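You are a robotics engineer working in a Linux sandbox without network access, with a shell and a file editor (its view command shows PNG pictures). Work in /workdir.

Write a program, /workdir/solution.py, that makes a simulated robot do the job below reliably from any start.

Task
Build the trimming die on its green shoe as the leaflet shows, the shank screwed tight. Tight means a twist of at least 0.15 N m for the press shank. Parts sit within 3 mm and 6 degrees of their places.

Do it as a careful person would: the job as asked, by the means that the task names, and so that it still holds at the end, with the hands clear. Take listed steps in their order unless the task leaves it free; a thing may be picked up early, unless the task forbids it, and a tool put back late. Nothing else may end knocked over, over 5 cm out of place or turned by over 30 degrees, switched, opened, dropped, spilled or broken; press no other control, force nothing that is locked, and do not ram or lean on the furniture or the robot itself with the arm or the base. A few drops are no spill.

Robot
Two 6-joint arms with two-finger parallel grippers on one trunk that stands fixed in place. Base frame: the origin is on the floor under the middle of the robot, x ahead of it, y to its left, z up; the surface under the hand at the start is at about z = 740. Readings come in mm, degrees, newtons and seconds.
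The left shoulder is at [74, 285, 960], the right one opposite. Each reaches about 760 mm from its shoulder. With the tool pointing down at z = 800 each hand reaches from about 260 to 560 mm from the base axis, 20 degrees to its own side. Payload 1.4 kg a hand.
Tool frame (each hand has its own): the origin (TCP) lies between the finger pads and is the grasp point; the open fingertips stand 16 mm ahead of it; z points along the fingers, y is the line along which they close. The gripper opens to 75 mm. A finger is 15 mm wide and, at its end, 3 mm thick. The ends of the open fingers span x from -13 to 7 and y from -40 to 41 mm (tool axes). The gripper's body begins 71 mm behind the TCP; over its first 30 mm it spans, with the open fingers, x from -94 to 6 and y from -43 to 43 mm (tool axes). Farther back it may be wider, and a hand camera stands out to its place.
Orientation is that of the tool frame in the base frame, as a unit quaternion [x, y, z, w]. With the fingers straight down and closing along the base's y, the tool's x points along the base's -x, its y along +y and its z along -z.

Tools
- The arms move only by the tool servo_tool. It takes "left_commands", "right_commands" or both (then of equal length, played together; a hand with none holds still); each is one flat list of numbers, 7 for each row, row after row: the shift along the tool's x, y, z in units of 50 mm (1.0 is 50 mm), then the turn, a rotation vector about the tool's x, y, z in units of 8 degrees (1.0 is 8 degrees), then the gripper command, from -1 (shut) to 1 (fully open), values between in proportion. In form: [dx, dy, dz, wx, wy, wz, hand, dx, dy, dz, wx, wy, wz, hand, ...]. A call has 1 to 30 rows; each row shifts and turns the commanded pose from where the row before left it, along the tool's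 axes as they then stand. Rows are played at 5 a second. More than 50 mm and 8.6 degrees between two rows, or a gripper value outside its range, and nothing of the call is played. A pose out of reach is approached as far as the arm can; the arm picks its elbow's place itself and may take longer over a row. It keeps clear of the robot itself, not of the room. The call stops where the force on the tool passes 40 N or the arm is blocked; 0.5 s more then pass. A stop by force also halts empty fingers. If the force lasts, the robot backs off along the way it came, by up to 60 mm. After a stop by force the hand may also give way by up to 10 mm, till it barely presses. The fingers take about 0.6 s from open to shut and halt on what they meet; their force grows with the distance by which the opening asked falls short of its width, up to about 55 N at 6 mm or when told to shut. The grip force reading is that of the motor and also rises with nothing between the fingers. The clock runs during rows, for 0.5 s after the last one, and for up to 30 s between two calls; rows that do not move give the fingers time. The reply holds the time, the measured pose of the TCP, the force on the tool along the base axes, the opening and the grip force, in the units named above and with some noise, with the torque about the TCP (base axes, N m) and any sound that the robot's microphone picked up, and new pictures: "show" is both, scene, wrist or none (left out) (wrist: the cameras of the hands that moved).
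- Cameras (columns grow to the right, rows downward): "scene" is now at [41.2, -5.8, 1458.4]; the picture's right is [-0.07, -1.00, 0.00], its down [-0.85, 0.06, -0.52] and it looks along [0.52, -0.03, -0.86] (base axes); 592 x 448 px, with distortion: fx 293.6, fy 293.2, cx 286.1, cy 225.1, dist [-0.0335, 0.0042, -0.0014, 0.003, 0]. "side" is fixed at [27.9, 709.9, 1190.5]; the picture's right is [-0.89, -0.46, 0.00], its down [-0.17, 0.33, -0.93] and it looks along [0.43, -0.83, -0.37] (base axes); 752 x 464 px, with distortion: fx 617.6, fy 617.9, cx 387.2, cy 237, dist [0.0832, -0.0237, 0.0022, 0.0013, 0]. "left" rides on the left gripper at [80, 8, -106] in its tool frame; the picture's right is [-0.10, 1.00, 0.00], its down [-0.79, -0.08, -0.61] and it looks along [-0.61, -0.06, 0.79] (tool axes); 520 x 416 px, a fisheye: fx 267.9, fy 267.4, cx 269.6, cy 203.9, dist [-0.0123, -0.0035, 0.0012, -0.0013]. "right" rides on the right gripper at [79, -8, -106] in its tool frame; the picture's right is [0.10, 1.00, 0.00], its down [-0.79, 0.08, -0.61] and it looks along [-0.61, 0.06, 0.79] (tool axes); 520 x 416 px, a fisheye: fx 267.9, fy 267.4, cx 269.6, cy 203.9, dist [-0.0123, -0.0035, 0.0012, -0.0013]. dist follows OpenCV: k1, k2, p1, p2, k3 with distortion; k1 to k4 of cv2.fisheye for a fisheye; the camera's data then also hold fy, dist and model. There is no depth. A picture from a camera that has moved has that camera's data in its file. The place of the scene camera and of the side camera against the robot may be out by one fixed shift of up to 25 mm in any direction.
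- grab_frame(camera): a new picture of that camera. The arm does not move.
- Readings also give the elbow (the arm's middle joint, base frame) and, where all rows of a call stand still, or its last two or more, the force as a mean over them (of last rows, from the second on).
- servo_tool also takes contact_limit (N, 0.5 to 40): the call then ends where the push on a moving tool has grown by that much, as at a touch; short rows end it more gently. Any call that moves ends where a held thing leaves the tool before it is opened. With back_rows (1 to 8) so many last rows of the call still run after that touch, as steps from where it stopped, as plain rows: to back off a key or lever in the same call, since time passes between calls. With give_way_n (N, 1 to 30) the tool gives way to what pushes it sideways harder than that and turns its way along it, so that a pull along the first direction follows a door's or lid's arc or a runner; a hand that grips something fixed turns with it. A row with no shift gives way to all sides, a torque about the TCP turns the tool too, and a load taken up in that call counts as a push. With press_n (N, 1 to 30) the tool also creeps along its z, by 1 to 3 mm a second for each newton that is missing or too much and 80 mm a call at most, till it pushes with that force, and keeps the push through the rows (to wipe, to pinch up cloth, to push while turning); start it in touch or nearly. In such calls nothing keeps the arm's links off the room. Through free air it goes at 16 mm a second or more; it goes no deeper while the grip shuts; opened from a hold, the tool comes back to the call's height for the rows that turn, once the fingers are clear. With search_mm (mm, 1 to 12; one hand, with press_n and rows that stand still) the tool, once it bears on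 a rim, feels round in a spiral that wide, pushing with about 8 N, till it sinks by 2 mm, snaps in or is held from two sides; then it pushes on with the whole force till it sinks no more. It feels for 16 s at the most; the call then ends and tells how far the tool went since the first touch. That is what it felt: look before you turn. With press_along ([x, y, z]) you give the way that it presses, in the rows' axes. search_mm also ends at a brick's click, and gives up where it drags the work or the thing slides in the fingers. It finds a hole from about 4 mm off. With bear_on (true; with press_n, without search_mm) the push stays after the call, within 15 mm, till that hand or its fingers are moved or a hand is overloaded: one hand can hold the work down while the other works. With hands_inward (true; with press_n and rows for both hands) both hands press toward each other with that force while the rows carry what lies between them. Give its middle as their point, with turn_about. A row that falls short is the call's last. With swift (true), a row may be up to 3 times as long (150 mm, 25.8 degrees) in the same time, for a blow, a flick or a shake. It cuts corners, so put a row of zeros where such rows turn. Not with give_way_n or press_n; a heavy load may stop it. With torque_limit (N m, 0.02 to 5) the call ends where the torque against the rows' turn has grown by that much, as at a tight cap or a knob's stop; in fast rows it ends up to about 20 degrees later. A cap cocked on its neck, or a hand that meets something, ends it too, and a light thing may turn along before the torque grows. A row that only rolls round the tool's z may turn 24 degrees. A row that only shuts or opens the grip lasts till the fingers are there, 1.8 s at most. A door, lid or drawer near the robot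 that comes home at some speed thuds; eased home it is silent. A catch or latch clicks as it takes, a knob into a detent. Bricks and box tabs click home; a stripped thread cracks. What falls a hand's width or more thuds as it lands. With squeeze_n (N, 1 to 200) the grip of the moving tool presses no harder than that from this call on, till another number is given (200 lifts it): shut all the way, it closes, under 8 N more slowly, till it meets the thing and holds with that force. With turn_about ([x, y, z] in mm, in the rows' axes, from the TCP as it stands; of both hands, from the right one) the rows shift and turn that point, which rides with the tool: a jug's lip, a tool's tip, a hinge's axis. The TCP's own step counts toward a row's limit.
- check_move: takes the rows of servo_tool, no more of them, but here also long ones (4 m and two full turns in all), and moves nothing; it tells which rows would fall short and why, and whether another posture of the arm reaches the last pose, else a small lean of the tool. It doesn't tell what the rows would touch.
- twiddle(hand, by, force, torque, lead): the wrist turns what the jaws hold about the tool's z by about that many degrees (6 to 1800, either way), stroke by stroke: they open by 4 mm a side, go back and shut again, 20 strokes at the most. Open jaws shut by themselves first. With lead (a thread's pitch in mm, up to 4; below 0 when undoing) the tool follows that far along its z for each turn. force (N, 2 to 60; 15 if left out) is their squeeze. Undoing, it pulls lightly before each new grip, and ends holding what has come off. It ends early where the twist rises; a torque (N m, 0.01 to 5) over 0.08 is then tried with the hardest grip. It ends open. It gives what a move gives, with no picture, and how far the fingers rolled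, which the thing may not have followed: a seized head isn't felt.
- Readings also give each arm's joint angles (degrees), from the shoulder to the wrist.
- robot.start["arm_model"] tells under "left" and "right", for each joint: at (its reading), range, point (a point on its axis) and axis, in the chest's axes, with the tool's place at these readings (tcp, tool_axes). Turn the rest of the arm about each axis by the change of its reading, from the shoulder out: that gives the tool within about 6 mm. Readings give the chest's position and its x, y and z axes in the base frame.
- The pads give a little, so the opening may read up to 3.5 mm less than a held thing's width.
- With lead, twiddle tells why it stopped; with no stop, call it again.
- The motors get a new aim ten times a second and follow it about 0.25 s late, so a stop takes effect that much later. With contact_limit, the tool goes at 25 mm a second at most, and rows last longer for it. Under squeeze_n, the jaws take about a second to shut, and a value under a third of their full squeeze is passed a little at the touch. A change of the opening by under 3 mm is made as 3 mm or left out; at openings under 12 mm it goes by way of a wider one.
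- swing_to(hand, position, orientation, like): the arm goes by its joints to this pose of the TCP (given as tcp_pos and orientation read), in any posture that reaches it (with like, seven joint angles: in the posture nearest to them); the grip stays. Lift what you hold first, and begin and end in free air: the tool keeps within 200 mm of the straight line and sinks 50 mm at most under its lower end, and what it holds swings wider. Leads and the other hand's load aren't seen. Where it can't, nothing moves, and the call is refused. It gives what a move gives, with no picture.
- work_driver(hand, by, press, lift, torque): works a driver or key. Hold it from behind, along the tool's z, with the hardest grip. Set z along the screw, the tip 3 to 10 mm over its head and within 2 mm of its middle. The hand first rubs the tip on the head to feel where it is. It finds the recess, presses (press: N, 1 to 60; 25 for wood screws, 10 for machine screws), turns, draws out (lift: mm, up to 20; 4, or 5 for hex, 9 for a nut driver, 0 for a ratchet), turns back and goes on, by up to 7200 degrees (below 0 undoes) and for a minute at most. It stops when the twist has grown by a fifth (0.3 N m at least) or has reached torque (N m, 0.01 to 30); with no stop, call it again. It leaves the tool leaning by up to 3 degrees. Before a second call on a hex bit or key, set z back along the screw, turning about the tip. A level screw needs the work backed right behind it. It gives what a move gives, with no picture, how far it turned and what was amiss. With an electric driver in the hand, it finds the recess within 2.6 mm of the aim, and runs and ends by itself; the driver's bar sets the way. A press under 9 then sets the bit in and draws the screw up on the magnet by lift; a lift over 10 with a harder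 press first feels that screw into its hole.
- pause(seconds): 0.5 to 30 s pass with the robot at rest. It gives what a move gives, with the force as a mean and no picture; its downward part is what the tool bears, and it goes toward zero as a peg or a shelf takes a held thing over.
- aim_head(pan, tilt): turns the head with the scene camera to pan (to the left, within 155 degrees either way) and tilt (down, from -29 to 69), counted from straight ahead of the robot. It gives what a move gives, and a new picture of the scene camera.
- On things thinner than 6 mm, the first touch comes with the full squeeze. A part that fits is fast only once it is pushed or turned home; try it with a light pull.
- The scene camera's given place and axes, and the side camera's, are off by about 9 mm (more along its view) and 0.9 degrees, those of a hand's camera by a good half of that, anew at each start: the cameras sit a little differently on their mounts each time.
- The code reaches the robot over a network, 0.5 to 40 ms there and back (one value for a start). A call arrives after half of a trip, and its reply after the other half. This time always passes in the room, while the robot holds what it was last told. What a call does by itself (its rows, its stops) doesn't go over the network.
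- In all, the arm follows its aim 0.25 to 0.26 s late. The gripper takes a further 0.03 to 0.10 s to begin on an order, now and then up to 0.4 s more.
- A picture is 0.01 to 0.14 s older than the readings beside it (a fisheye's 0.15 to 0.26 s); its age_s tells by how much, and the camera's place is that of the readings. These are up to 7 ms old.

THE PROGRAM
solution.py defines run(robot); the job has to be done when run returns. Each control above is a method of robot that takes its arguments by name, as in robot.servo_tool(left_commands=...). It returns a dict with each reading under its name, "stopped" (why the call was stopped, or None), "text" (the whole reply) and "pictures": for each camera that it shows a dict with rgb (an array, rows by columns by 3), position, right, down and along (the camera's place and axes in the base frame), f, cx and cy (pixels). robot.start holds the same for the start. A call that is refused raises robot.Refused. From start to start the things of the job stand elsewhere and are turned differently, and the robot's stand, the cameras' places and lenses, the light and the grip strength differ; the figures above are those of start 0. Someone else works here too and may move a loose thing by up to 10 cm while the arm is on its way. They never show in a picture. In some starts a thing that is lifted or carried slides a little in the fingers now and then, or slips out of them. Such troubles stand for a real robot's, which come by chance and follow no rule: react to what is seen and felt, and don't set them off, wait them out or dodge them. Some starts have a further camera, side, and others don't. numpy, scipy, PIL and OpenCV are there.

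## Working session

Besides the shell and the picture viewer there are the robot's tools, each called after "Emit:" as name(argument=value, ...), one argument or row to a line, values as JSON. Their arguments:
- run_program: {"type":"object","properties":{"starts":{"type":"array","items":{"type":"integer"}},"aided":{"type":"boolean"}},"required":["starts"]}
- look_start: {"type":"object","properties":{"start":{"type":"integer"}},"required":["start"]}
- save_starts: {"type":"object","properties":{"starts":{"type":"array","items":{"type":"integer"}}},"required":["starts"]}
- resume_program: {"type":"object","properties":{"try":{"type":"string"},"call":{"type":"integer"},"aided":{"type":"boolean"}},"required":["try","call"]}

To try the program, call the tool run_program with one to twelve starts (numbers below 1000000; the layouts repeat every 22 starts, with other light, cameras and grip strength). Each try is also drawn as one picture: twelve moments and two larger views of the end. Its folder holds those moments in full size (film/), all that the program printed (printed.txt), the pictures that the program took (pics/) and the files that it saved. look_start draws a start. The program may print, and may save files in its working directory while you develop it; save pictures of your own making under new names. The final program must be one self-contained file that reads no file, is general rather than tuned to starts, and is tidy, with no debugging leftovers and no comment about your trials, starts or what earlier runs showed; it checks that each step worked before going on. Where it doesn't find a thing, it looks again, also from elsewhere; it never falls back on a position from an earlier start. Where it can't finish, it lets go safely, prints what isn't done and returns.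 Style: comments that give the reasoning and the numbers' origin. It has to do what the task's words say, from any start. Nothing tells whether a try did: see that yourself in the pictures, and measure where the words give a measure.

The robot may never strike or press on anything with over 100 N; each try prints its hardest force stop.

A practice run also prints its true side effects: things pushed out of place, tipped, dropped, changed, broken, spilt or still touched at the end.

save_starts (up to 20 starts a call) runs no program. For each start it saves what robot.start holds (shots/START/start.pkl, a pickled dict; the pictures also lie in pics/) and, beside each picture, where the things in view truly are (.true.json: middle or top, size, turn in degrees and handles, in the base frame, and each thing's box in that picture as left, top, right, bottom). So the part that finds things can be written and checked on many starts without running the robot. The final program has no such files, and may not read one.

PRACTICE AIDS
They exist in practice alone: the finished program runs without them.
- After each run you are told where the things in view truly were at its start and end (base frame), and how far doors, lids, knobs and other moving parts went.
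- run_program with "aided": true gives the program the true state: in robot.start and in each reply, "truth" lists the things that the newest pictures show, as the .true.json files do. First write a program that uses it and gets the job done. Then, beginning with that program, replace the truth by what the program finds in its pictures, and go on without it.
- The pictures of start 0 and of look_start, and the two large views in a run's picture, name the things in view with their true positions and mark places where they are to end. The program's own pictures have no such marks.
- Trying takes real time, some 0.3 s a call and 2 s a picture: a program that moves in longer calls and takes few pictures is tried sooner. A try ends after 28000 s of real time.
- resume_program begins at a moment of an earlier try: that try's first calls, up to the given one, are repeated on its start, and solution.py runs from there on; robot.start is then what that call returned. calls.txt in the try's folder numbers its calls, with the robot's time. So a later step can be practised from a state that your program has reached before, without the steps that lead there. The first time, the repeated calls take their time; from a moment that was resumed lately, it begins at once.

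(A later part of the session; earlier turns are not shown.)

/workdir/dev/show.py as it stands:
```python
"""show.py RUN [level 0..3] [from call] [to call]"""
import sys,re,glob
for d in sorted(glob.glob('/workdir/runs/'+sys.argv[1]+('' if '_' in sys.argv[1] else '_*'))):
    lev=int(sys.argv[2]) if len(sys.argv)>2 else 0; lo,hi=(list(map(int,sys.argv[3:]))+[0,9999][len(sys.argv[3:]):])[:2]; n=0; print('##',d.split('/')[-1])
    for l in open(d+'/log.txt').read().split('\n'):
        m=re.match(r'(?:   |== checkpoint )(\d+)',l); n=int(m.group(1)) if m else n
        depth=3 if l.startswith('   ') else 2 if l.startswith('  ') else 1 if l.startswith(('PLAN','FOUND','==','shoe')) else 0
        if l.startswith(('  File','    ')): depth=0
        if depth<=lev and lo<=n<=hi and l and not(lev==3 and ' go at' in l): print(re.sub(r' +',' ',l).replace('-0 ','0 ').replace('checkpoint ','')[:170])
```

```bash
cd /workdir && grep -h "! stop" runs/029_start12/log.txt | cut -c150-400; for r in "11 222 234" "12 250 262" "13 152 164" "14 176 186"; do set -- $r; python3 dev/show.py 029_start$1 3 $2 $3 | grep -v "^!" | cut -c1-118; done
```

```text
ommanded pose is now the measured one
## 029_start11
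 225 l press_home at [36.8 -26.1 49.8] miss [-0.2 0.3 -0.2 -0.1 -0.1 -0.2] load 0 F [0 0 1] gap 3.1 
 226 l press_home at [37.0 -25.8 44.7] miss [0 0.7 2.7 0.0 -0.1 0.2] load 0 F [-3 2 2] gap 3.1 
 227 l press_home at [36.6 -25.8 44.6] miss [-0.4 0.6 1.9 0.0 0.0 -0.1] load -4 F [-1 1 5] gap 3.1 
 228 l press_home at [36.5 -25.9 44.4] miss [-0.5 0.6 1.9 0.0 0.1 -0.1] load -10 F [0 0 12] gap 3.1 
 229 l press_home at [37.5 -24.3 41.8] miss [0.4 2.2 -0.6 0.5 -0.1 -0.1] load -16 F [-2 0 15] gap 3.1 
 230 l press_home at [37.2 -24.0 39.7] miss [0.2 2.5 -0.1 0.5 -0.1 -0.1] load -16 F [-4 0 16] gap 3.1 
 231 l press_home at [37.3 -24.5 36.9] miss [0.3 2.0 -0.8 0.5 -0.2 -0.1] load -16 F [-1 -2 15] gap 3.1 
 232 l press_home at [37.1 -24.4 36.6] miss [0.1 2.0 1.7 0.5 -0.2 -0.1] load -16 F [-1 1 16] gap 3.1 
 234 l press_home at [35.6 -25.4 37.6] miss [-1.4 1.0 3.0 0.3 0.2 -0.1] load -21 F [0 0 3] gap 3.1 STOP stopped in row
== 234 block t=437
PLAN block l cost 10 at [363 99 761] tilt 0 grip [2 -6 14] pitch 18/18 seat
== 234 block t=437
PLAN block l cost 10 at [363 99 761] tilt 0 grip [2 -6 14] pitch 18/18 seat
== 234 block t=437
PLAN block l cost 10 at [363 99 761] tilt 0 grip [2 -6 14] pitch 18/18 seat
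== 234 block t=437
PLAN block l cost 10 at [363 99 761] tilt 0 grip [2 -6 14] pitch 18/18 seat
== 234 block t=437
PLAN block l cost 10 at [363 99 761] tilt 0 grip [2 -6 14] pitch 18/18 seat
== 234 block t=437
PLAN block l cost 10 at [363 99 761] tilt 0 grip [2 -6 14] pitch 18/18 seat
== 234 block t=437
PLAN block l cost 10 at [363 99 761] tilt 0 grip [2 -6 14] pitch 18/18 seat
== 234 block t=437
PLAN block l cost 10 at [363 99 761] tilt 0 grip [2 -6 14] pitch 18/18 seat
## 029_start12
 250 r let_go at [36.7 -23.9 39.9] miss [0.1 -0.5 2.7 0 0 -0.2] load 0 F [0 -1 -2] gap 23.8 
 251 r let_go at [23.1 0.3 73.7] miss [1.6 -2.3 0.8 -0.1 0.0 0.3] load 0 F [4 3 0] gap 23.8 
 fit check_seat pin pic 23 shoe 0.80/140 score 0.36/39 moved [0.2 -0.3 1.8 1.3 -0.8 0] TRUE[2.1 0.5 -2.1] tilt 8/2
 255 r press_home at [35.0 -21.6 59.0] miss [-0.1 -0.4 -0.4 0.1 0.1 0.1] load 0 F [-1 -1 1] gap 3.5 
 256 r press_home at [35.2 -21.2 52.7] miss [0.0 0 1.3 0.1 0.1 0.0] load 0 F [0 0 3] gap 3.5 
 257 r press_home at [34.4 -20.2 51.2] miss [-0.8 0.9 0.5 0.1 0.4 0.5] load -4 F [4 3 4] gap 3.5 
 258 r press_home at [32.7 -17.0 47.9] miss [-2.5 4.1 -1.3 1.0 0.9 0.1] load -10 F [-2 -2 12] gap 3.5 
 259 r press_home at [32.6 -17.1 47.4] miss [-2.6 4.1 1.5 0.9 0.9 0.1] load -10 F [-6 -3 13] gap 3.5 
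 260 r press_home at [32.5 -15.1 45.9] miss [-2.6 6.1 0.5 1.3 1.0 0] load -16 F [-2 0 19] gap 3.5 
 262 r press_home at [22.7 0.6 19.9] miss [-12.4 21.8 -24.0 5.5 3.7 -0.1] load -21 F [-1 -1 4] gap 3.5 STOP stopped in
== 262 block t=458
PLAN block l cost 11 at [332 88 757] tilt 12 grip [-3 -6 13] pitch 31/24 seat
## 029_start13
 152 r let_go at [-52.5 -3.0 72.2] miss [0.2 -1.8 0.1 -0.1 0 0.1] load 0 F [3 2 -1] gap 24.5 
 fit check_seat pin pic 15 shoe 0.76/189 score 0.40/37 moved [0.3 -0.1 2.5 0.9 -0.5 0] TRUE[0.8 0.6 -1.4] tilt 5/1
 156 r press_home at [-40.4 -23.9 54.2] miss [-2.4 1.2 -2.5 0.6 0.1 0.2] load 0 F [5 4 0] gap 2.8 
 157 r press_home at [-39.6 -24.7 51.4] miss [-1.7 0.4 2.7 0.2 0.1 0.2] load 0 F [2 0 -0] gap 2.8 
 158 r press_home at [-39.6 -24.6 51.5] miss [-1.7 0.5 2.1 0.1 0.0 0.2] load -4 F [-2 -1 5] gap 2.8 
 159 r press_home at [-39.8 -24.4 51.8] miss [-1.9 0.7 2.2 0.3 0.3 0.2] load -10 F [0 1 14] gap 2.8 
 160 r press_home at [-40.0 -24.2 52.1] miss [-2.1 0.9 2.4 0.2 0.5 0.1] load -16 F [0 0 18] gap 2.8 
 161 r press_home at [-43.1 -19.5 44.4] miss [-5.2 5.6 -5.7 1.4 1.3 0.1] load -21 F [0 -1 21] gap 3.1 
 162 r press_home at [-42.8 -19.9 44.1] miss [-4.9 5.2 1.7 1.2 1.2 0.1] load -21 F [0 -1 20] gap 3.1 
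 164 r press_home at [-40.8 -24.7 40.1] miss [-2.8 0.4 -2.0 0.7 0.8 0.0] load -25 F [6 5 3] gap 3.1 STOP stopped in ro
== 164 pin t=314
PLAN pin r cost 11 at [275 -264 764] tilt 0 grip [-5 0 24] pitch 36/36 seat
## 029_start14
 176 r press_home at [-36.8 -25.9 59.8] miss [1.1 -0.8 3.9 -0.2 -0.2 -0.3] load 0 F [0 0 1] gap 2.7 
 177 r press_home at [-34.8 -27.4 54.5] miss [3.1 -2.3 6.6 -0.9 -0.6 0.0] load 0 F [3 2 -0] gap 2.7 
 178 r press_home at [-37.1 -25.2 50.5] miss [0.8 -0.1 -2.0 0.2 0.2 0.1] load -4 F [-5 -3 2] gap 2.7 
 179 r press_home at [-36.9 -25.3 50.5] miss [1.0 -0.2 2.0 0.1 0.1 0.1] load -4 F [2 2 2] gap 2.7 
 180 r press_home at [-36.9 -25.7 50.0] miss [1.0 -0.6 1.5 0.2 -0.2 0.1] load -10 F [3 3 9] gap 2.7 
 181 r press_home at [-36.7 -25.7 49.7] miss [1.2 -0.6 1.7 0.2 -0.1 0.3] load -16 F [0 0 12] gap 2.7 
 182 r press_home at [-39.2 -23.0 47.4] miss [-1.2 2.1 -0.3 0.7 0.5 0.4] load -21 F [1 0 19] gap 2.7 
 183 r press_home at [-39.1 -23.0 47.2] miss [-1.2 2.1 1.8 0.7 0.5 0.4] load -21 F [1 1 19] gap 2.7 
 184 r press_home at [-38.4 -23.2 47.0] miss [-0.5 1.9 1.9 0.2 0.7 0.2] load -25 F [-2 0 23] gap 2.7 
 186 r press_home at [-33.3 -28.7 45.1] miss [4.6 -3.6 0.1 -0.8 -0.4 0.2] load -29 F [0 0 2] gap 2.7 STOP stopped in r
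== 186 pin t=350
PLAN pin l cost 11 at [257 -214 763] tilt 0 grip [-5 0 24] pitch 36/36 seat
```

```bash
cd /workdir && python3 dev/show.py 029_start12 3 236 249 | grep -v "^!" | cut -c1-100;  python3 dev/show.py 029_start13 3 138 151 | grep -v "^!" | cut -c1-100; for s in 1 7 9 11 12 13 14; do echo -n "$s: "; awk '/^PLAN/{k=$2; p=$0; sub(/.*pitch /,"",p); sub(/\/.*/,"",p)} /^  left/{if(k=="pin"||k=="pillar"||k=="bush")printf "%s(p%s) %s ",k,p,$2} /^  pressed/{printf "->%s ",$2}' runs/029_start$s/log.txt; echo; done
```

```text
## 029_start12
 236 r pick at [-411.3 -72.6 23.0] miss [0.0 1.0 -0.9 0.0 0.1 0.1] load 0 F [0 0 -2] gap 10.4 
 fit lifted pin pic 20 shoe 0.00/0x score 0.74/32 moved [0.1 -0.7 1.2 -0.2 0.0 0.1] TRUE[-4.9 -0.7 -
 held lifted pin TRUE[-4.2 -0.5 0] tilt 0/1
 fit check_hold pin pic 21 shoe 0.75/139 score 0.63/33 moved [1.0 -1.4 0.2 -0.7 -0.9 0] TRUE[-0.1 -0
 held check_hold pin TRUE[1.4 0.8 -0.4] tilt 1/0
 fit check_hold pin pic 22 shoe 0.75/139 score 0.62/34 moved [1.2 -1.6 0.1 -1.2 -1.1 0.0] TRUE[-0.2 
 held check_hold pin TRUE[1.4 0.8 -0.4] tilt 1/0
 hold step [0.0 0.0 0.0 0.0 0.0 0.0]
 240 r seek at [38.2 -24.2 29.8] miss [0.2 0.8 -0.2 0 -0.1 -0.1] load 0 F [0 0 2] gap 10.7 
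 241 r seek at [38.4 -25.3 22.0] miss [0.4 -0.3 1.0 -0.3 0.0 0.2] load 0 F [3 4 1] gap 10.7 
 242 r seek at [37.8 -24.5 19.2] miss [-0.2 0.5 -0.8 -0.1 0.1 0] load -3 F [-2 -1 5] gap 10.7 
 243 r seek at [38.1 -23.7 16.4] miss [0.1 1.3 -3.6 0.5 0 0.2] load -11 F [-2 -2 10] gap 10.7 
 244 r lower at [40.3 -28.0 14.0] miss [2.2 -3.2 19.6 -1.0 -0.7 -0.3] load -1 F [-3 -1 9] gap 10.7 
 245 r lower at [40.7 -28.2 13.8] miss [2.5 -3.4 20.8 -1.2 -0.7 0.1] load -1 F [-4 -4 7] gap 10.7 
 246 r lower at [41.1 -28.5 14.9] miss [2.9 -3.8 7.0 -1.0 -0.3 0.1] load -7 F [-2 1 9] gap 10.7 
 247 r lower at [41.0 -28.2 13.9] miss [2.8 -3.4 5.0 -0.7 -0.7 0.1] load -13 F [0 1 15] gap 10.7 
 248 r lower at [40.7 -26.8 12.0] miss [2.6 -2.0 4.1 -0.5 -0.6 0.2] load -18 F [0 0 17] gap 10.7 
 249 r lower at [39.5 -28.2 14.3] miss [1.4 -3.5 2.4 -0.5 -0.5 -0.2] load -1 F [-1 -2 -5] gap 10.7 
 left 20.3
## 029_start13
 138 r seek at [-38.2 -25.0 19.6] miss [-0.2 0 -0.4 0.1 -0.1 0] load -3 F [0 0 2] gap 10.5 
 139 r seek at [-38.3 -25.0 20.0] miss [-0.3 0 0 0.1 0.1 0] load -11 F [0 0 11] gap 10.5 
 140 r seek at [-38.0 -24.9 28.1] miss [-0.5 -0.6 -1.9 0.1 0.2 -0.1] load 0 F [-1 -1 -2] gap 10.5 
 141 r seek at [-37.1 -25.8 23.0] miss [0.4 -1.5 2.0 -0.2 0 -0.1] load 0 F [0 -1 -0] gap 10.5 
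 142 r seek at [-38.0 -24.7 19.3] miss [-0.5 -0.4 -0.7 0.1 0.2 -0.1] load -3 F [1 0 4] gap 10.5 
 143 r seek at [-38.2 -24.7 16.0] miss [-0.7 -0.3 -4.0 0.2 0.4 0.0] load -11 F [-1 -1 10] gap 10.5 
 144 r lower at [-36.1 -26.8 13.7] miss [1.7 -1.6 19.7 -0.5 -0.3 -0.1] load -1 F [-2 -2 10] gap 10.5
 145 r lower at [-36.0 -27.7 13.1] miss [1.8 -2.6 20.1 -0.9 -0.5 -0.1] load -1 F [-4 -3 11] gap 10.5
 146 r lower at [-35.8 -28.2 14.5] miss [2.0 -3.1 7.4 -0.6 -0.4 0] load -7 F [-3 -3 9] gap 10.5 
 147 r lower at [-36.6 -27.6 14.6] miss [1.2 -2.5 6.1 -0.5 -0.3 0.0] load -13 F [0 0 14] gap 10.5 
 148 r lower at [-36.8 -27.3 12.1] miss [1.0 -2.2 3.5 -0.3 -0.2 0.0] load -18 F [0 -1 18] gap 10.5 
 149 r lower at [-37.3 -26.7 11.2] miss [0.5 -1.6 5.1 -0.2 -0.1 0.0] load -18 F [-1 -1 20] gap 10.5 
 150 r lower at [-36.4 -28.1 10.9] miss [1.4 -3.0 -0.3 -0.4 -0.5 0] load -1 F [0 0 -1] gap 10.5 
 left 16.9
 151 r let_go at [-39.2 -24.4 36.0] miss [-0.2 -0.5 0.2 0 -0.1 -0.1] load 0 F [2 0 -1] gap 24.5 
1: pin(p0) 19.0 ->1.5 pin(p24) 0.9 pin(p37) 8.9 ->1.5 pin(p42) -0.8 pillar(p30) -1.2 pillar(p48) -2.5 bush(p6) 3.6 ->2.0 bush(p24) 2.1 ->3.0 
7: pin(p1) -0.1 pin(p23) -1.5 pin(p37) 20.1 ->1.2 pin(p41) 18.9 ->1.7 pillar(p30) -0.8 pillar(p48) 4.7 ->1.5 bush(p7) 1.7 ->2.3 bush(p20) 1.8 ->2.8 
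9: pin(p0) 1.1 pin(p24) 0.1 pin(p1) -0.8 pin(p36) -0.1 pillar(p30) -1.6 pillar(p30) -1.2 bush(p7) 1.4 ->2.3 bush(p24) 1.7 ->2.7 
11: pin(p23) 1.1 pin(p36) 21.0 ->5.6 pin(p25) -0.7 pin(p35) 10.3 
12: pin(p36) 8.1 ->1.8 pin(p36) 20.7 ->0.0 pin(p36) 19.9 ->0.5 pin(p42) 20.3 pillar(p31) -6.6 pillar(p48) -1.8 
13: pin(p1) -0.4 pin(p24) -1.2 pin(p35) 16.9 pin(p36) 18.5 ->1.3 pillar(p30) -1.0 pillar(p48) -1.8 
14: pin(p1) 13.5 ->1.7 pin(p24) 14.8 ->2.2 pin(p37) 16.1 pin(p36) 19.4 
```

```bash
cd /workdir && wc -l src/*.py && cat src/i_job.py
```

```text
  258 src/a_geom.py
  301 src/b_vision.py
  285 src/c_arm.py
   92 src/d_space.py
  147 src/e_parts.py
  164 src/f_find.py
  145 src/g_plan.py
  210 src/h_bench.py
  273 src/i_job.py
 1875 total
# ---------------------------------------------------------------------------
# The job
# ---------------------------------------------------------------------------

NO_LOAD = (0.0, np.zeros(3))


class Missing(Trouble):
    """A part is not where it was thought to be."""

    def __init__(self, part, reason):
        super().__init__(f"the {part.kind.name} {reason}")
        self.part = part


class Job(Bench):
    def plan(self, kind):
        loose = self.of_kind(kind, built=False)
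        goals = [(seat, self.calibration.shoe() @ seat) for seat in self.free_seats(kind)]
        return next_move(self.arms, kind, [(part, self.things(part)) for part in loose], goals, self.mat, self.floor,
                         self.things(*loose) if len(loose) == 1 else self.things())

    # -- Taking and holding a part --

    def held_pose(self):
        return self.arm.tool() @ self.in_hand

    def bring(self, T, pace, rest=2, push=0.0, free=False):
        """Moves the held part straight to pose T, leaning on it with that many newtons."""
        self.arm.load = (self.held.kind.weight - push, self.in_hand[:3, 3])
        self.must(self.arm.glide(T @ inv(self.in_hand), pace, rest, free=free))

    def sight(self, part, shots, cov):
        return Fit(shots, part.kind.shape, part.T, cov, self.things(part))

    def shut_on(self, width, squeeze=200):
        """The pads give, so the opening may read up to 3.5 mm short of what they hold."""
        self.arm.grip = -1.0
        self.must(self.arm.play([], 5, squeeze_n=squeeze))
        return -4.5 < self.arm.gap - width < 2.5

    def pick(self, move):
        arm, part, kind = move.source.arm, move.part, move.part.kind
        part.T, grip = move.source.poses[move.source.like(move.grip)], kind.grips[move.grip]
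        self.use(arm)
        arm.set_opening(kind.gaps[move.grip])
        self.go(arm.joints_for(part.T @ grip @ shift(z=-HOVER)))
        fit = self.sight(part, [self.look()], doubt(part.T, 2.5, 3, part.leaning))
        if fit.score < 0.2:
            raise Missing(part, "is not where it was")
        part.T = fit.T
        self.must(arm.glide(part.T @ grip @ shift(z=-22), 0.6, 2) and arm.glide(part.T @ grip, 0.15, 2))
        if not self.shut_on(kind.widths[move.grip]):
            self.let_go(kind.gaps[move.grip])
            raise Missing(part, "is not between the fingers")
        # The jaws centre and square what they close on; in their own plane it stays where it stood.
        miss = step_of(inv(arm.tool()) @ part.T @ grip) * (1, 0, 1, 0, 1, 0)
        self.held, self.in_hand, self.grip = part, step_pose(miss) @ inv(grip), move.grip
        self.bring(shift(z=45) @ self.held_pose(), 0.3, 3, free=True)
        self.lifted()

    def lifted(self):
        self.sight(self.held, [self.look()], spread(1, 1, 1, 1, 1, 1))

    def check_hold(self):
        """Looks whether the part has slid or turned between the pads."""
        part, shot, restate = self.held, self.look(), step_in(inv(self.in_hand))
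        noise, unmoved, slid = (restate @ spread(mm, 0.3, mm, 0.4, degrees, 0.4) @ restate.T
                                for mm, degrees in ((1, 1.2), (0.7, 2.5 if part.leaning else 0.6), (4, 8)))
        near, far = (self.sight(part, [shot], cov + noise) for cov in (unmoved, slid))
        fit, cov = near, unmoved
        step = np.zeros(6)
        if fit.score > 0.25 and part.leaning:
            step = kalman(cov, fit.rows, fit.values, np.eye(6) + fit.rows @ noise @ fit.rows.T)[0]
            self.in_hand = self.in_hand @ step_pose(step)
        return near, far, step

    def let_go(self, gap):
        if self.held:
            self.held.T, self.held = self.held_pose(), None
        self.arm.set_opening(gap)
        self.arm.load = NO_LOAD
        self.arm.glide(self.arm.tool(), 0.2, 4, free=False)
        self.arm.glide(self.arm.tool() @ shift(z=-HOVER), 0.4, 3)

    def set_down(self, target):
        part, goal = self.held, target.poses[target.like(self.grip)]
        self.go(self.arm.joints_for(shift(z=25) @ goal @ inv(self.in_hand)))
        self.check_hold()
        self.bring(shift(z=6) @ goal, 0.25, 1)
        self.bring(shift(z=-1) @ goal, 0.1)
        self.bring(shift(z=-1) @ goal, 0.1, push=2)
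        self.let_go(part.kind.gaps[self.grip])
        part.T, part.leaning = moved_to(goal, np.r_[part.T[:2, 3], goal[2, 3]]), 0.05 < abs(goal[2, 2]) < 0.5
        fit = self.sight(part, [self.look()], doubt(part.T, 3, 4, part.leaning))
        if fit.score < 0.2:
            raise Missing(part, "did not stay where it was set down")
        part.T = fit.T

    # -- Building a part in --

    def seek(self, goal, pecks=14):
        """Sets the part down lightly, each time where its guide is now likeliest to be, until it sinks in."""
        kind = self.held.kind
        off = lambda: (self.held_pose() - goal)[:3, 3]
        grid = np.stack(np.meshgrid(*[np.arange(-8, 8.1, 0.5)] * 2), -1).reshape(-1, 2)
        chance = (1 + norm(grid) ** 2 / 5) ** -2
        caught = lambda at: 1 / (1 + (norm(grid - at[..., None, :]) / 1.8) ** 4)
        drift = np.zeros(2)
        for count in range(pecks):
            aim = grid[(caught(grid) @ chance).argmax()]
            at = lambda z: shift(*aim - drift, kind.lead + z) @ goal
            self.bring(at(8), 0.25, 1, free=not count)
            # A command far below the surface would make the part skid; a push that is fed forward does not.
            self.bring(at(-1), 0.1, 1)
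            landed = off()[:2]
            for push in (3.0, 11.0) if kind.round else (3.0,):
                self.bring(at(-2), 0.1, push=push)
                if off()[2] < kind.lead - 4.5:
                    return off()[:2] / 4 + landed / 4
            chance *= 1 - 0.9 * caught((landed + off()[:2]) / 2)
            drift += 0.6 * (landed - aim)
        raise Trouble(f"the {kind.name} did not go in")

    def lower(self, goal):
        """Takes the part down to its seat, pushing harder wherever it sticks; gives the height that is left."""
        height = lambda: (self.held_pose() - goal)[2, 3]
        push, left, most = 1.0, height(), self.held.kind.push
        while True:
            self.bring(shift(z=max(left - (22 if push < 5 else 6), min(left - 1, -1))) @ goal, 0.2, push=push)
            before, left = left, height()
            if before - left < 2:
                if push >= most:
                    break
                push = min(push + 6, most)
        self.bring(shift(z=left) @ goal, 0.1, push=1)
        return height()

    def press_home(self, part):
        """Presses on top of a tight part with the fingertips, which cannot wedge it as a grip can."""
        arm, gap = self.arm, 19 if part.kind is BUSH else 3  # a bush is pressed on both sides of its pillar
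        top = lambda: carry(self.calibration.shoe() @ part.seat, part.kind.corners[:, 2].max() * UP)
        edge = np.array([FINGER_EDGE - 2, 0, TIP - 1])
        yaw, pitch = (v.ravel() for v in np.meshgrid(np.arange(-60, 61, 20), np.arange(12, 46, 3)))
        tools = moved_to(tilted(heading(top() - arm_base(arm.side)) + yaw, pitch), top()) @ shift(*-edge)
        good = ((joint_room(arm.joints_for(shift(z=35) @ tools)) > 4) & (joint_room(arm.joints_for(tools)) > 4)
                & (ball_clearance(self.things(part), tools, hand_balls(gap)[8:]) > 0))
        if not good.any():
            raise Trouble(f"the fingertips cannot get at the {part.kind.name}")
        arm.set_opening(gap)
        T = tools[good][np.argmin((pitch + abs(yaw) / 10)[good])]
        self.go(arm.joints_for(shift(z=35) @ T))
        self.look()
        T = moved_to(T, top()) @ shift(*-edge)
        height = lambda: (arm.tool() - T)[2, 3]
        self.must(arm.glide(shift(z=part.proud + 8) @ T, 0.2, 2))
        self.must(arm.glide(shift(z=part.proud) @ T, 0.1, 1, free=False))
        for push in (4, 10, 16, 21, 25, 29, 33):
            before = np.inf
            while before - height() > 2:
                before, arm.load = height(), (-push, edge)
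                self.must(arm.glide(shift(z=max(before - 2, -2)) @ T, 0.1, 2, free=False))
            if height() < 1 and push > 22:
                break
        arm.load = (-2.0, edge)
        arm.glide(shift(z=height()) @ T, 0.1, 2, free=False)
        part.proud, arm.load = max(height(), 0), NO_LOAD
        arm.glide(shift(z=35) @ T, 0.3, 3)

    def build_in(self, target):
        part, kind, seat = self.held, self.held.kind, target.seat
        goal = lambda: self.calibration.shoe() @ seat @ kind.spins[target.like(self.grip)]
        self.go(raised(self.arm, shift(z=kind.lead + 8) @ goal() @ inv(self.in_hand), 14))
        self.check_hold()
        left = self.lower(shift(*self.seek(goal())) @ goal())
        self.let_go(kind.gaps[self.grip])
        part.seat, part.proud = seat, max(left, 0)
        self.check_seat(part)
        if kind is BUSH or (kind in (PIN, PILLAR) and part.proud > 1.2):
            self.press_home(part)
            self.check_seat(part)

    def check_seat(self, part):
        return self.sight(part, [self.look()], spread(0.8, 0.8, 3, 1, 1, 1))

    def tighten(self, shank):
        """Screws the shank down in strokes of the wrist, until the fingers slip on it under enough twist."""
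        options = [Stances(arm, SHANK, shank.T, self.solids(shank), 10, SHANK.spins) for arm in self.arms]
        for stances in options:
            stances.prefer_long_strokes()
        stances = min(options, key=lambda stances: (stances.best + SHANK.costs).min())
        arm, grip = stances.arm, (stances.best + SHANK.costs).argmin()
        first, span = 15 * stances.like(grip), stances.strokes[grip, stances.like(grip)]
        tools = lambda: shank.T @ rz(np.linspace(first, first - span, 12)) @ SHANK.grips[grip]
        twist = lambda: arm.reply[f"{arm.name}_torque"][2]
        self.use(arm)
        arm.set_opening(SHANK.gaps[grip])
        self.go(arm.joints_for(tools()[0] @ shift(z=-HOVER)))
        self.look()
        self.must(arm.glide(tools()[0], 0.2, 2))
        self.must(arm.follow(arm.joints_for(tools()), 0.8, 2))
        friction, tight = twist(), 0  # what the wrist reads after a stroke through the air
        for stroke in range(round(2400 / span)):
            self.must(arm.follow(arm.joints_for(tools()[::-1]), 1.0, 2))
            if not self.shut_on(SHANK.widths[grip], 38 if stroke * span < 1600 else 200):
                raise Trouble("the shank is not between the fingers")
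            arm.load = (-2.0, np.zeros(3))
            self.must(arm.follow(arm.joints_for(tools()), 0.8, 2, free=False))
            tight = tight + 1 if twist() - friction > 0.2 else 0
            self.stroke = (stroke, span, friction, twist())
            shank.proud = max(shank.proud - span / 220, 0)  # it sinks 5 mm in three turns
            self.update_poses()
            arm.load = NO_LOAD
            arm.set_opening(SHANK.gaps[grip])
            self.must(arm.glide(arm.tool(), 0.2, 3, free=False))
            if tight == 2:
                break
        self.let_go(SHANK.gaps[grip])
        if tight < 2:
            raise Trouble("the shank does not get tight")
        self.tight = True

    # -- The whole job --

    def holds(self):
        return self.held is not None and self.arm.gap > self.held.kind.widths[self.grip] - 5

    def step(self, kind):
        if not self.of_kind(kind, built=False) and not self.search(kind):
            raise Trouble(f"no {kind.name} is to be seen")
        move = self.plan(kind)
        if move is None:
            raise Trouble(f"the {kind.name} is out of reach")
        self.pick(move)
        (self.set_down if move.target.seat is None else self.build_in)(move.target)

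    def put_aside(self):
        """Frees the hand of a part that did not go in, so that it can be taken afresh."""
        kind = self.held.kind
        self.bring(moved_to(self.held_pose(), self.held_pose()[:3, 3] + UP * (kind.lead + 20)), 0.3, 3)
        targets = [Stances(self.arm, kind, T, self.solids(self.held), 30, kind.likes)
                   for T in resting_places(kind, self.mat, self.things(self.held))]
        for target in targets:
            target.check(np.array([self.grip]))
        self.set_down(min(targets, key=lambda target: target.best[self.grip]))

    def recover(self, trouble):
        if self.holds():
            return self.put_aside()
        lost = self.held or getattr(trouble, "part", None)
        if self.held:
            self.let_go(self.held.kind.gaps[self.grip])
        if lost:
            self.parts.remove(lost)
            self.search(lost.kind, lost.T[:3, 3])

    def build(self):
        self.tight, trouble, troubles = False, None, 0
        while not self.tight:
            kind = next((kind for kind in KINDS if self.free_seats(kind)), None)
            try:
                if trouble:
                    self.recover(trouble)
                elif kind:
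                    self.step(kind)
                else:
                    self.tighten(self.of_kind(SHANK, built=True)[0])
                trouble = None
            except Trouble as new:
                trouble, troubles = new, troubles + 1
                if troubles > 8:
                    raise
        self.go(PARK)
```

```bash
cd /workdir && cat src/c_arm.py
```

```text
# ---------------------------------------------------------------------------
# The gripper, in its tool frame. The fingertips and the body are from the robot's
# description; the outline of the fingers and the camera's bracket are from pictures.
# ---------------------------------------------------------------------------

TIP, WIDE_OPEN = 16.0, 75.0
FINGER = np.array([(TIP, -5, 2.2), (-13, -27, 7.5), (-50, -77, 23.1), (-64, -98, 23.1)])  # z, -x end, thickness
FINGER_EDGE = 7.0  # its +x end, which faces the camera
HAND = np.array([box((-98, 8), (-46, 46), (-170, -58)), box((0, 102), (-22, 22), (-134, -104))])


def finger_corners(gap, side):
    return np.array([[(x, side * (gap / 2 + t), z) for x in (FINGER_EDGE, end) for t in (0, thick)]
                     for z, end, thick in FINGER])


def finger_shape(gap):
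    """The edges that the hand's camera sees against the room: outer side, inner slope and tip."""
    rows = []
    for side in (-1, 1):
        c = finger_corners(gap, side)
        for a, b in ((c[0, 1], c[1, 1]), (c[1, 1], c[2, 1]), (c[0, 2], 0.2 * c[0, 2] + 0.8 * c[1, 2])):
            rows.append(edge_rows(np.linspace(a, b, 14)[2:-2], unit(b - a), (1, 0, 0), (0, side, 0), SHARP))
        tip = np.linspace(c[0, 0], c[0, 1], 6)[1:-1] - 2.1 * UP  # its corner is rounded off
        rows.append(edge_rows(tip, (0, 1, 0), (1, 0, 0), (0, 0, 1), SHARP))
    return Shape(rows, [])


def camera_mount(side):
    """The hand camera's nominal pose in the tool frame, as the pictures' data give it."""
    return shift(79.5, 7.4 * side, -106.1) @ rz(5.6 * side) @ ry(-37.76) @ rz(90)


def mask_gripper(shot, mount, gap):
    """Takes the hand's own fingers and body out of a shot, with 2 pixels to spare."""
    pieces = [c[i:i + 2].reshape(-1, 3) for c in (finger_corners(gap, -1), finger_corners(gap, 1)) for i in range(3)]
    pieces += [np.array([(x, y, z) for x in (-90, 9) for y in (y0, y0 + 25) for z in (-60, -170)])
               for y0 in range(-50, 50, 25)]
    own = np.zeros_like(shot.free)
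    for points in pieces:
        points = np.r_[points, ((points[:, None] + points) / 2).reshape(-1, 3)]
        uv = shot.lens(carry(inv(mount), points))
        cv2.fillConvexPoly(own, cv2.convexHull(np.round(uv).astype(np.int32)), 1)
    shot.free[cv2.dilate(own, np.ones((5, 5))) > 0] = 0
    rows, columns = np.indices(own.shape)
    shot.free[np.hypot(columns - shot.centre[0], rows - shot.centre[1]) > LENS_CIRCLE * shot.focus[0]] = 0


LENS_CIRCLE = 1.0  # radians from the view's middle to the black corners of a fisheye picture

# ---------------------------------------------------------------------------
# Calibration. The hand lies degrees away from where the motors read it, so one Kalman
# filter learns both arms' errors from pictures of the shoe, whose place it learns too.
# ---------------------------------------------------------------------------

# For each arm, six numbers of each kind. The means and sigmas come from fitting this model
# to pictures of the shoe from all over the bench.
ARM_ERRORS = (
    ([0] * 6, [0.9, 0.7, 0.7, 2.5, 2.5, 2.8]),                                     # joint offsets
    ([0] * 6, [0.03, 0.03, 0.04, 0.05, 0.05, 0.05]),                               # the rest, at this posture
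    ([0, 0.035, 0, 0.26, 0.2, 0], [0.001, 0.025, 0.035, 0.08, 0.07, 0.1]),         # sag, degrees a N m
    ([-0.15, -0.04, 0, 0.01, -0.04, -0.03], [0.03] * 6),                           # play, by way of travel
    ([0, 0.27, 0.17, 0.08, 0.08, 0], [0.001, 0.001, 0.001, 0.05, 0.05, 0.06]),     # play, by side of the weight
    ([0] * 6, [3, 3, 6, 0.006, 0.006, 0.006]),                                     # the camera on its mount
    ([0, 0, 3, 0, -0.009, 0], [8, 4, 3, 0.006, 0.006, 0.0001]),                    # the arm on the trunk
)
PER_ARM = 6 * len(ARM_ERRORS)
POSTURE_MEMORY = 40.0  # degrees of joint travel over which the "rest" is forgotten
SHOT_NOISE = spread(0.12, 0.12, 0.12, 0.04, 0.04, 0.04)  # of a camera's pose, from rounded readings


class Calibration:
    def __init__(self):
        means, sigmas = (np.tile(np.ravel([e[i] for e in ARM_ERRORS]), 2) for i in (0, 1))
        self.x, self.P = np.r_[means, 0.0, 0.0, 0.0], np.diag(np.r_[sigmas, 1, 1, 1] ** 2)

    @staticmethod
    def block(side, kind):
        first = (0 if side > 0 else PER_ARM) + 6 * kind
        return slice(first, first + 6)

    def error(self, side, causes):
        """True joint angles less the read ones, given what each of the first five kinds goes with."""
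        return sum(self.x[self.block(side, k)] * cause for k, cause in enumerate(causes))

    def mount(self, side):
        return camera_mount(side) @ step_pose(self.x[self.block(side, 5)])

    def stand(self, side):
        """Takes the frame in which the arm reads its pose to the room's."""
        return shift(*arm_base(side)) @ step_pose(self.x[self.block(side, 6)]) @ shift(*-arm_base(side))

    def camera(self, side, q, causes):
        return self.stand(side) @ tool_pose(side, q + self.error(side, causes)) @ self.mount(side)

    def shoe(self):
        return shift(*self.x[-3:-1], SHOE_TOP) @ rz(self.x[-1])

    def set_shoe(self, T, mm, degrees):
        self.x[-3:] = *T[:2, 3], heading(T[:3, 0])
        self.P[-3:], self.P[:, -3:] = 0, 0
        self.P[-3:, -3:] = np.diag([mm, mm, degrees]) ** 2

    def travelled(self, side, degrees):
        rest, keep = self.block(side, 1), math.exp(-degrees / POSTURE_MEMORY)
        self.x[rest] *= keep
        self.P[rest] *= keep
        self.P[:, rest] *= keep
        self.P[rest, rest] += (1 - keep ** 2) * np.diag(ARM_ERRORS[1][1]) ** 2

    def camera_slopes(self, side, q, causes):
        """The camera's step, in its own axes, for a unit of each state."""
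        G = np.zeros((6, len(self.x)))
        J = step_in(inv(self.mount(side))) @ jacobian(side, q + self.error(side, causes))
        for k, cause in enumerate(causes):
            G[:, self.block(side, k)] = J * cause
        G[:, self.block(side, 5)] = np.eye(6)
        G[:, self.block(side, 6)] = step_in(inv(self.camera(side, q, causes)) @ shift(*arm_base(side)))
        return G

    def learn(self, fit, G, noise):
        """Takes in a fit whose shape steps by G for a unit of each state, unless it is too strange."""
        change, P, surprise = kalman(self.P, fit.rows @ G, fit.values,
                                     np.eye(len(fit.rows)) + fit.rows @ noise @ fit.rows.T)
        if surprise < 40:
            self.x, self.P = self.x + change, P
        return surprise < 40

    def learn_from_shoe(self, shot, blockers=()):
        to_shoe = step_in(inv(self.shoe()) @ shot.T)
        G = -to_shoe @ self.camera_slopes(*shot.taken)
        G[:2, -3:-1], G[5, -1] = self.shoe()[:2, :2].T, np.pi / 180
        noise = to_shoe @ SHOT_NOISE @ to_shoe.T
        fit = Fit([shot], SHOE, self.shoe(), G @ self.P @ G.T + noise, blockers)
        fit.used = fit.score > 0.4 and fit.count > 50 and self.learn(fit, G, noise)
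        shot.T = self.camera(*shot.taken)
        return fit

    def learn_from_fingers(self, arm, shot):
        mount = self.mount(arm.side)
        G = np.zeros((6, len(self.x)))
        G[:, self.block(arm.side, 5)] = -step_in(mount)
        noise = spread(0.4, 0.15, 0.4, 0.3, 0.3, 0.3)
        fit = Fit([Shot(shot.picture, np.eye(4))], finger_shape(arm.gap), inv(mount), G @ self.P @ G.T + noise)
        return fit.score > 0.5 and self.learn(fit, G, noise)


# ---------------------------------------------------------------------------
# Moving an arm
# ---------------------------------------------------------------------------

# The joints are springs with friction. These figures come from comparing commands with readings.
GIVE = np.degrees([1 / 80, 1 / 80, 1 / 80, 1 / 10, 1 / 10, 1 / 10])  # degrees for a N m
FLEX = np.array([0, 0.04, 0.03, 0.26, 0.2, 0.2])  # and so many more in the gears, which the motors cannot read
LAG = np.array([0.27, 0.21, 0.2, 0.35, 0.45, 0.42])  # degrees by which a moving joint trails its command
LAG_BY_LOAD = np.array([0, 0.055, 0.05, 0.07, 0.07, 0])  # and so many more for each N m that it bears
STILL = np.array([0.03, 0.06, 0.06, 0.08, 0.1, 0.15])  # joint moves too small to be worth making
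ROW_MM, ROW_DEGREES, ROWS_PER_CALL = 44.0, 7.6, 30  # a little under the limits of servo_tool
ROW_UNITS = np.repeat([50.0, math.radians(8)], 3)


class Arm:
    def __init__(self, robot, name, calibration):
        self.robot, self.name, self.side, self.calibration = robot, name, SIDES[name], calibration
        self.q, self.grip, self.stop = None, 1.0, None
        self.load = (0.0, np.zeros(3))  # newtons that pull the tool down (a push counts below 0), and where
        self.way = np.zeros(6)  # for each joint, which way it last ran
        self.lag = LAG.copy()
        self.doubt = np.tile(np.diag([0.3, 0.08]) ** 2, (6, 1, 1))  # covariance of each joint's aim and lag
        self.read(robot.start)
        self.aim = self.q.copy()  # the joint angles of the commanded pose, which is never reported

    def read(self, reply):
        reading = lambda key: np.array(reply[f"{self.name}_{key}"], float)
        T = pose(Rotation.from_quat(reading("orientation")).as_matrix(), reading("tcp_pos"))
        q = np.delete(reading("joint angles"), 2)
        # The pose and the joint angles are both rounded; blend them by their precision.
        J, miss = jacobian(self.side, q), step_of(inv(tool_pose(self.side, q)) @ T)
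        q = q + kalman(0.04 ** 2 * np.eye(6), J, miss, spread(0.1, 0.1, 0.1, 0.07, 0.07, 0.07))[0]
        if self.q is not None:
            self.calibration.travelled(self.side, norm(q - self.q))
        self.q, self.reply = q, reply
        self.gap, self.force = float(reading("finger_gap")), reading("ft_force")

    def strain(self, q, way):
        """What the calibration's errors go with, how far a load bends the gears, and how far the command has to lead the joints."""
        extra = joint_torques(self.side, q, [(6, *self.load)])
        own = joint_torques(self.side, q, LINK_WEIGHTS)
        lead = way * (self.lag + LAG_BY_LOAD * abs(own + extra)) - GIVE * extra
        leaning = np.tanh((own + extra) / (1, 0.8, 0.5, 0.1, 0.06, 0.03))
        return np.array([np.ones(6), np.ones(6), own, way, leaning]), FLEX * extra, lead

    def state(self):
        causes, flex, _ = self.strain(self.q, self.way)
        return self.side, self.q + flex, causes

    def joints(self):
        side, q, causes = self.state()
        return q + self.calibration.error(side, causes)

    def links(self, q):
        stand = self.calibration.stand(self.side)
        return [stand @ F for F in links(self.side, q)]

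    def joints_for(self, T):
        return joints_for(self.side, inv(self.calibration.stand(self.side)) @ T)

    def tool(self):
        return self.links(self.joints())[6]

    def play(self, aims, rest=0, **options):
        """Sends one row for each set of commanded joint angles, then rows that stand still."""
        poses = tool_pose(self.side, np.vstack([self.aim, *aims]))
        rows = []
        for whole in inv(poses[:-1]) @ poses[1:]:
            step = step_of(whole)
            count = math.ceil(max(norm(step[:3]) / 49.5, math.degrees(norm(step[3:])) / 8.5, 0.1))
            parts = steps_poses(np.linspace(0, step, count + 1))
            rows += [np.r_[step_of(part) / ROW_UNITS, self.grip] for part in inv(parts[:-1]) @ parts[1:]]
        rows += [np.r_[np.zeros(6), self.grip]] * rest
        for first in range(0, len(rows), ROWS_PER_CALL):
            commands = np.ravel(rows[first:first + ROWS_PER_CALL]).tolist()
            self.read(self.robot.servo_tool(**{f"{self.name}_commands": commands}, **options))
            if self.reply["stopped"] or any("out of reach" in key for key in self.reply):
                self.stop = self.reply["stopped"] or "out of reach"
                self.read(self.robot.pause(seconds=1.0))
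                self.aim, self.doubt[:, 0, 0] = self.q.copy(), 9  # the robot now aims near where it stands
                return False
        self.aim = np.array(aims[-1]) if len(aims) else self.aim
        return True

    def follow(self, path, pace=1.0, rest=0, free=True, **options):
        """Moves along straight lines between true joint angles, at that share of the top speed."""
        path = np.vstack([self.joints(), *path])
        fine = np.vstack([path[:1]] + [np.linspace(a, b, 13)[1:] for a, b in zip(path, path[1:])])
        poses = tool_pose(self.side, fine)
        steps = inv(poses[:-1]) @ poses[1:]
        length = np.r_[0, np.cumsum(np.maximum(norm(steps[:, :3, 3]) / ROW_MM, np.degrees(
            Rotation.from_matrix(steps[:, :3, :3]).magnitude()) / ROW_DEGREES) + 1e-9)]
        # Short rows at both ends keep the arm from overshooting and leave room for the lag.
        count = math.ceil(length[-1] / pace + 1.3)
        speeds = np.minimum(1, np.minimum(0.4 + 0.4 * np.arange(count), 0.3 + 0.35 * np.arange(count)[::-1]) / pace)
        marks = np.cumsum(speeds) / speeds.sum() * length[-1]
        way, turned, aims, run = self.way, path[0], [], np.zeros(6)
        for q in np.array([np.interp(marks, length, column) for column in fine.T]).T:
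            turning = abs(q - turned) > STILL
            run = np.where(turning, np.where(np.sign(q - turned) == way, run, 0) + abs(q - turned), run)
            way, turned = np.where(turning, np.sign(q - turned), way), np.where(turning, q, turned)
            causes, flex, lead = self.strain(q, way)
            aims.append(q - self.calibration.error(self.side, causes) - flex + lead)
        done = self.play(aims, rest, **options)
        self.way = way
        self.doubt += np.diag([0.02, 0.003]) ** 2 * (1 + norm(path[-1] - path[0]))
        if done and free and rest:
            self.learn_lead(path[-1] - self.joints(), run > 0.5)
        return done

    def learn_lead(self, miss, ran):
        """In free air a joint that has run some way ends on its mark, and any other within its lag of it."""
        for j in range(6):
            H, noise = ([1, self.way[j]], 0.2) if ran[j] else ([1, 0], 0.7)
            if abs(miss[j]) > 1.5:
                self.doubt[j, 0, 0] += miss[j] ** 2
            change, self.doubt[j], _ = kalman(self.doubt[j], np.array([H]), miss[[j]], noise ** 2)
            self.aim[j] -= change[0]
            self.lag[j] += change[1]

    def glide(self, T, pace=1.0, rest=0, **options):
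        """Moves the tool along a straight line."""
        start = self.tool()
        step = step_of(inv(start) @ T)
        count = math.ceil(norm(step[:3]) / 15 + 0.01)
        path = self.joints_for(start @ steps_poses(np.linspace(0, step, count + 1)[1:]))
        return np.isfinite(path).all() and self.follow(path, pace, rest, **options)

    def set_opening(self, gap):
        """The fingers follow with the next rows."""
        self.grip = float(np.clip(2 * gap / WIDE_OPEN - 1, -1, 1))

    def shoot(self):
        picture = self.robot.grab_frame(camera=self.name)["pictures"][self.name]
        shot = Shot(picture, self.calibration.camera(*self.state()))
        shot.taken = self.state()
        mask_gripper(shot, self.calibration.mount(self.side), self.gap)
        return shot
```

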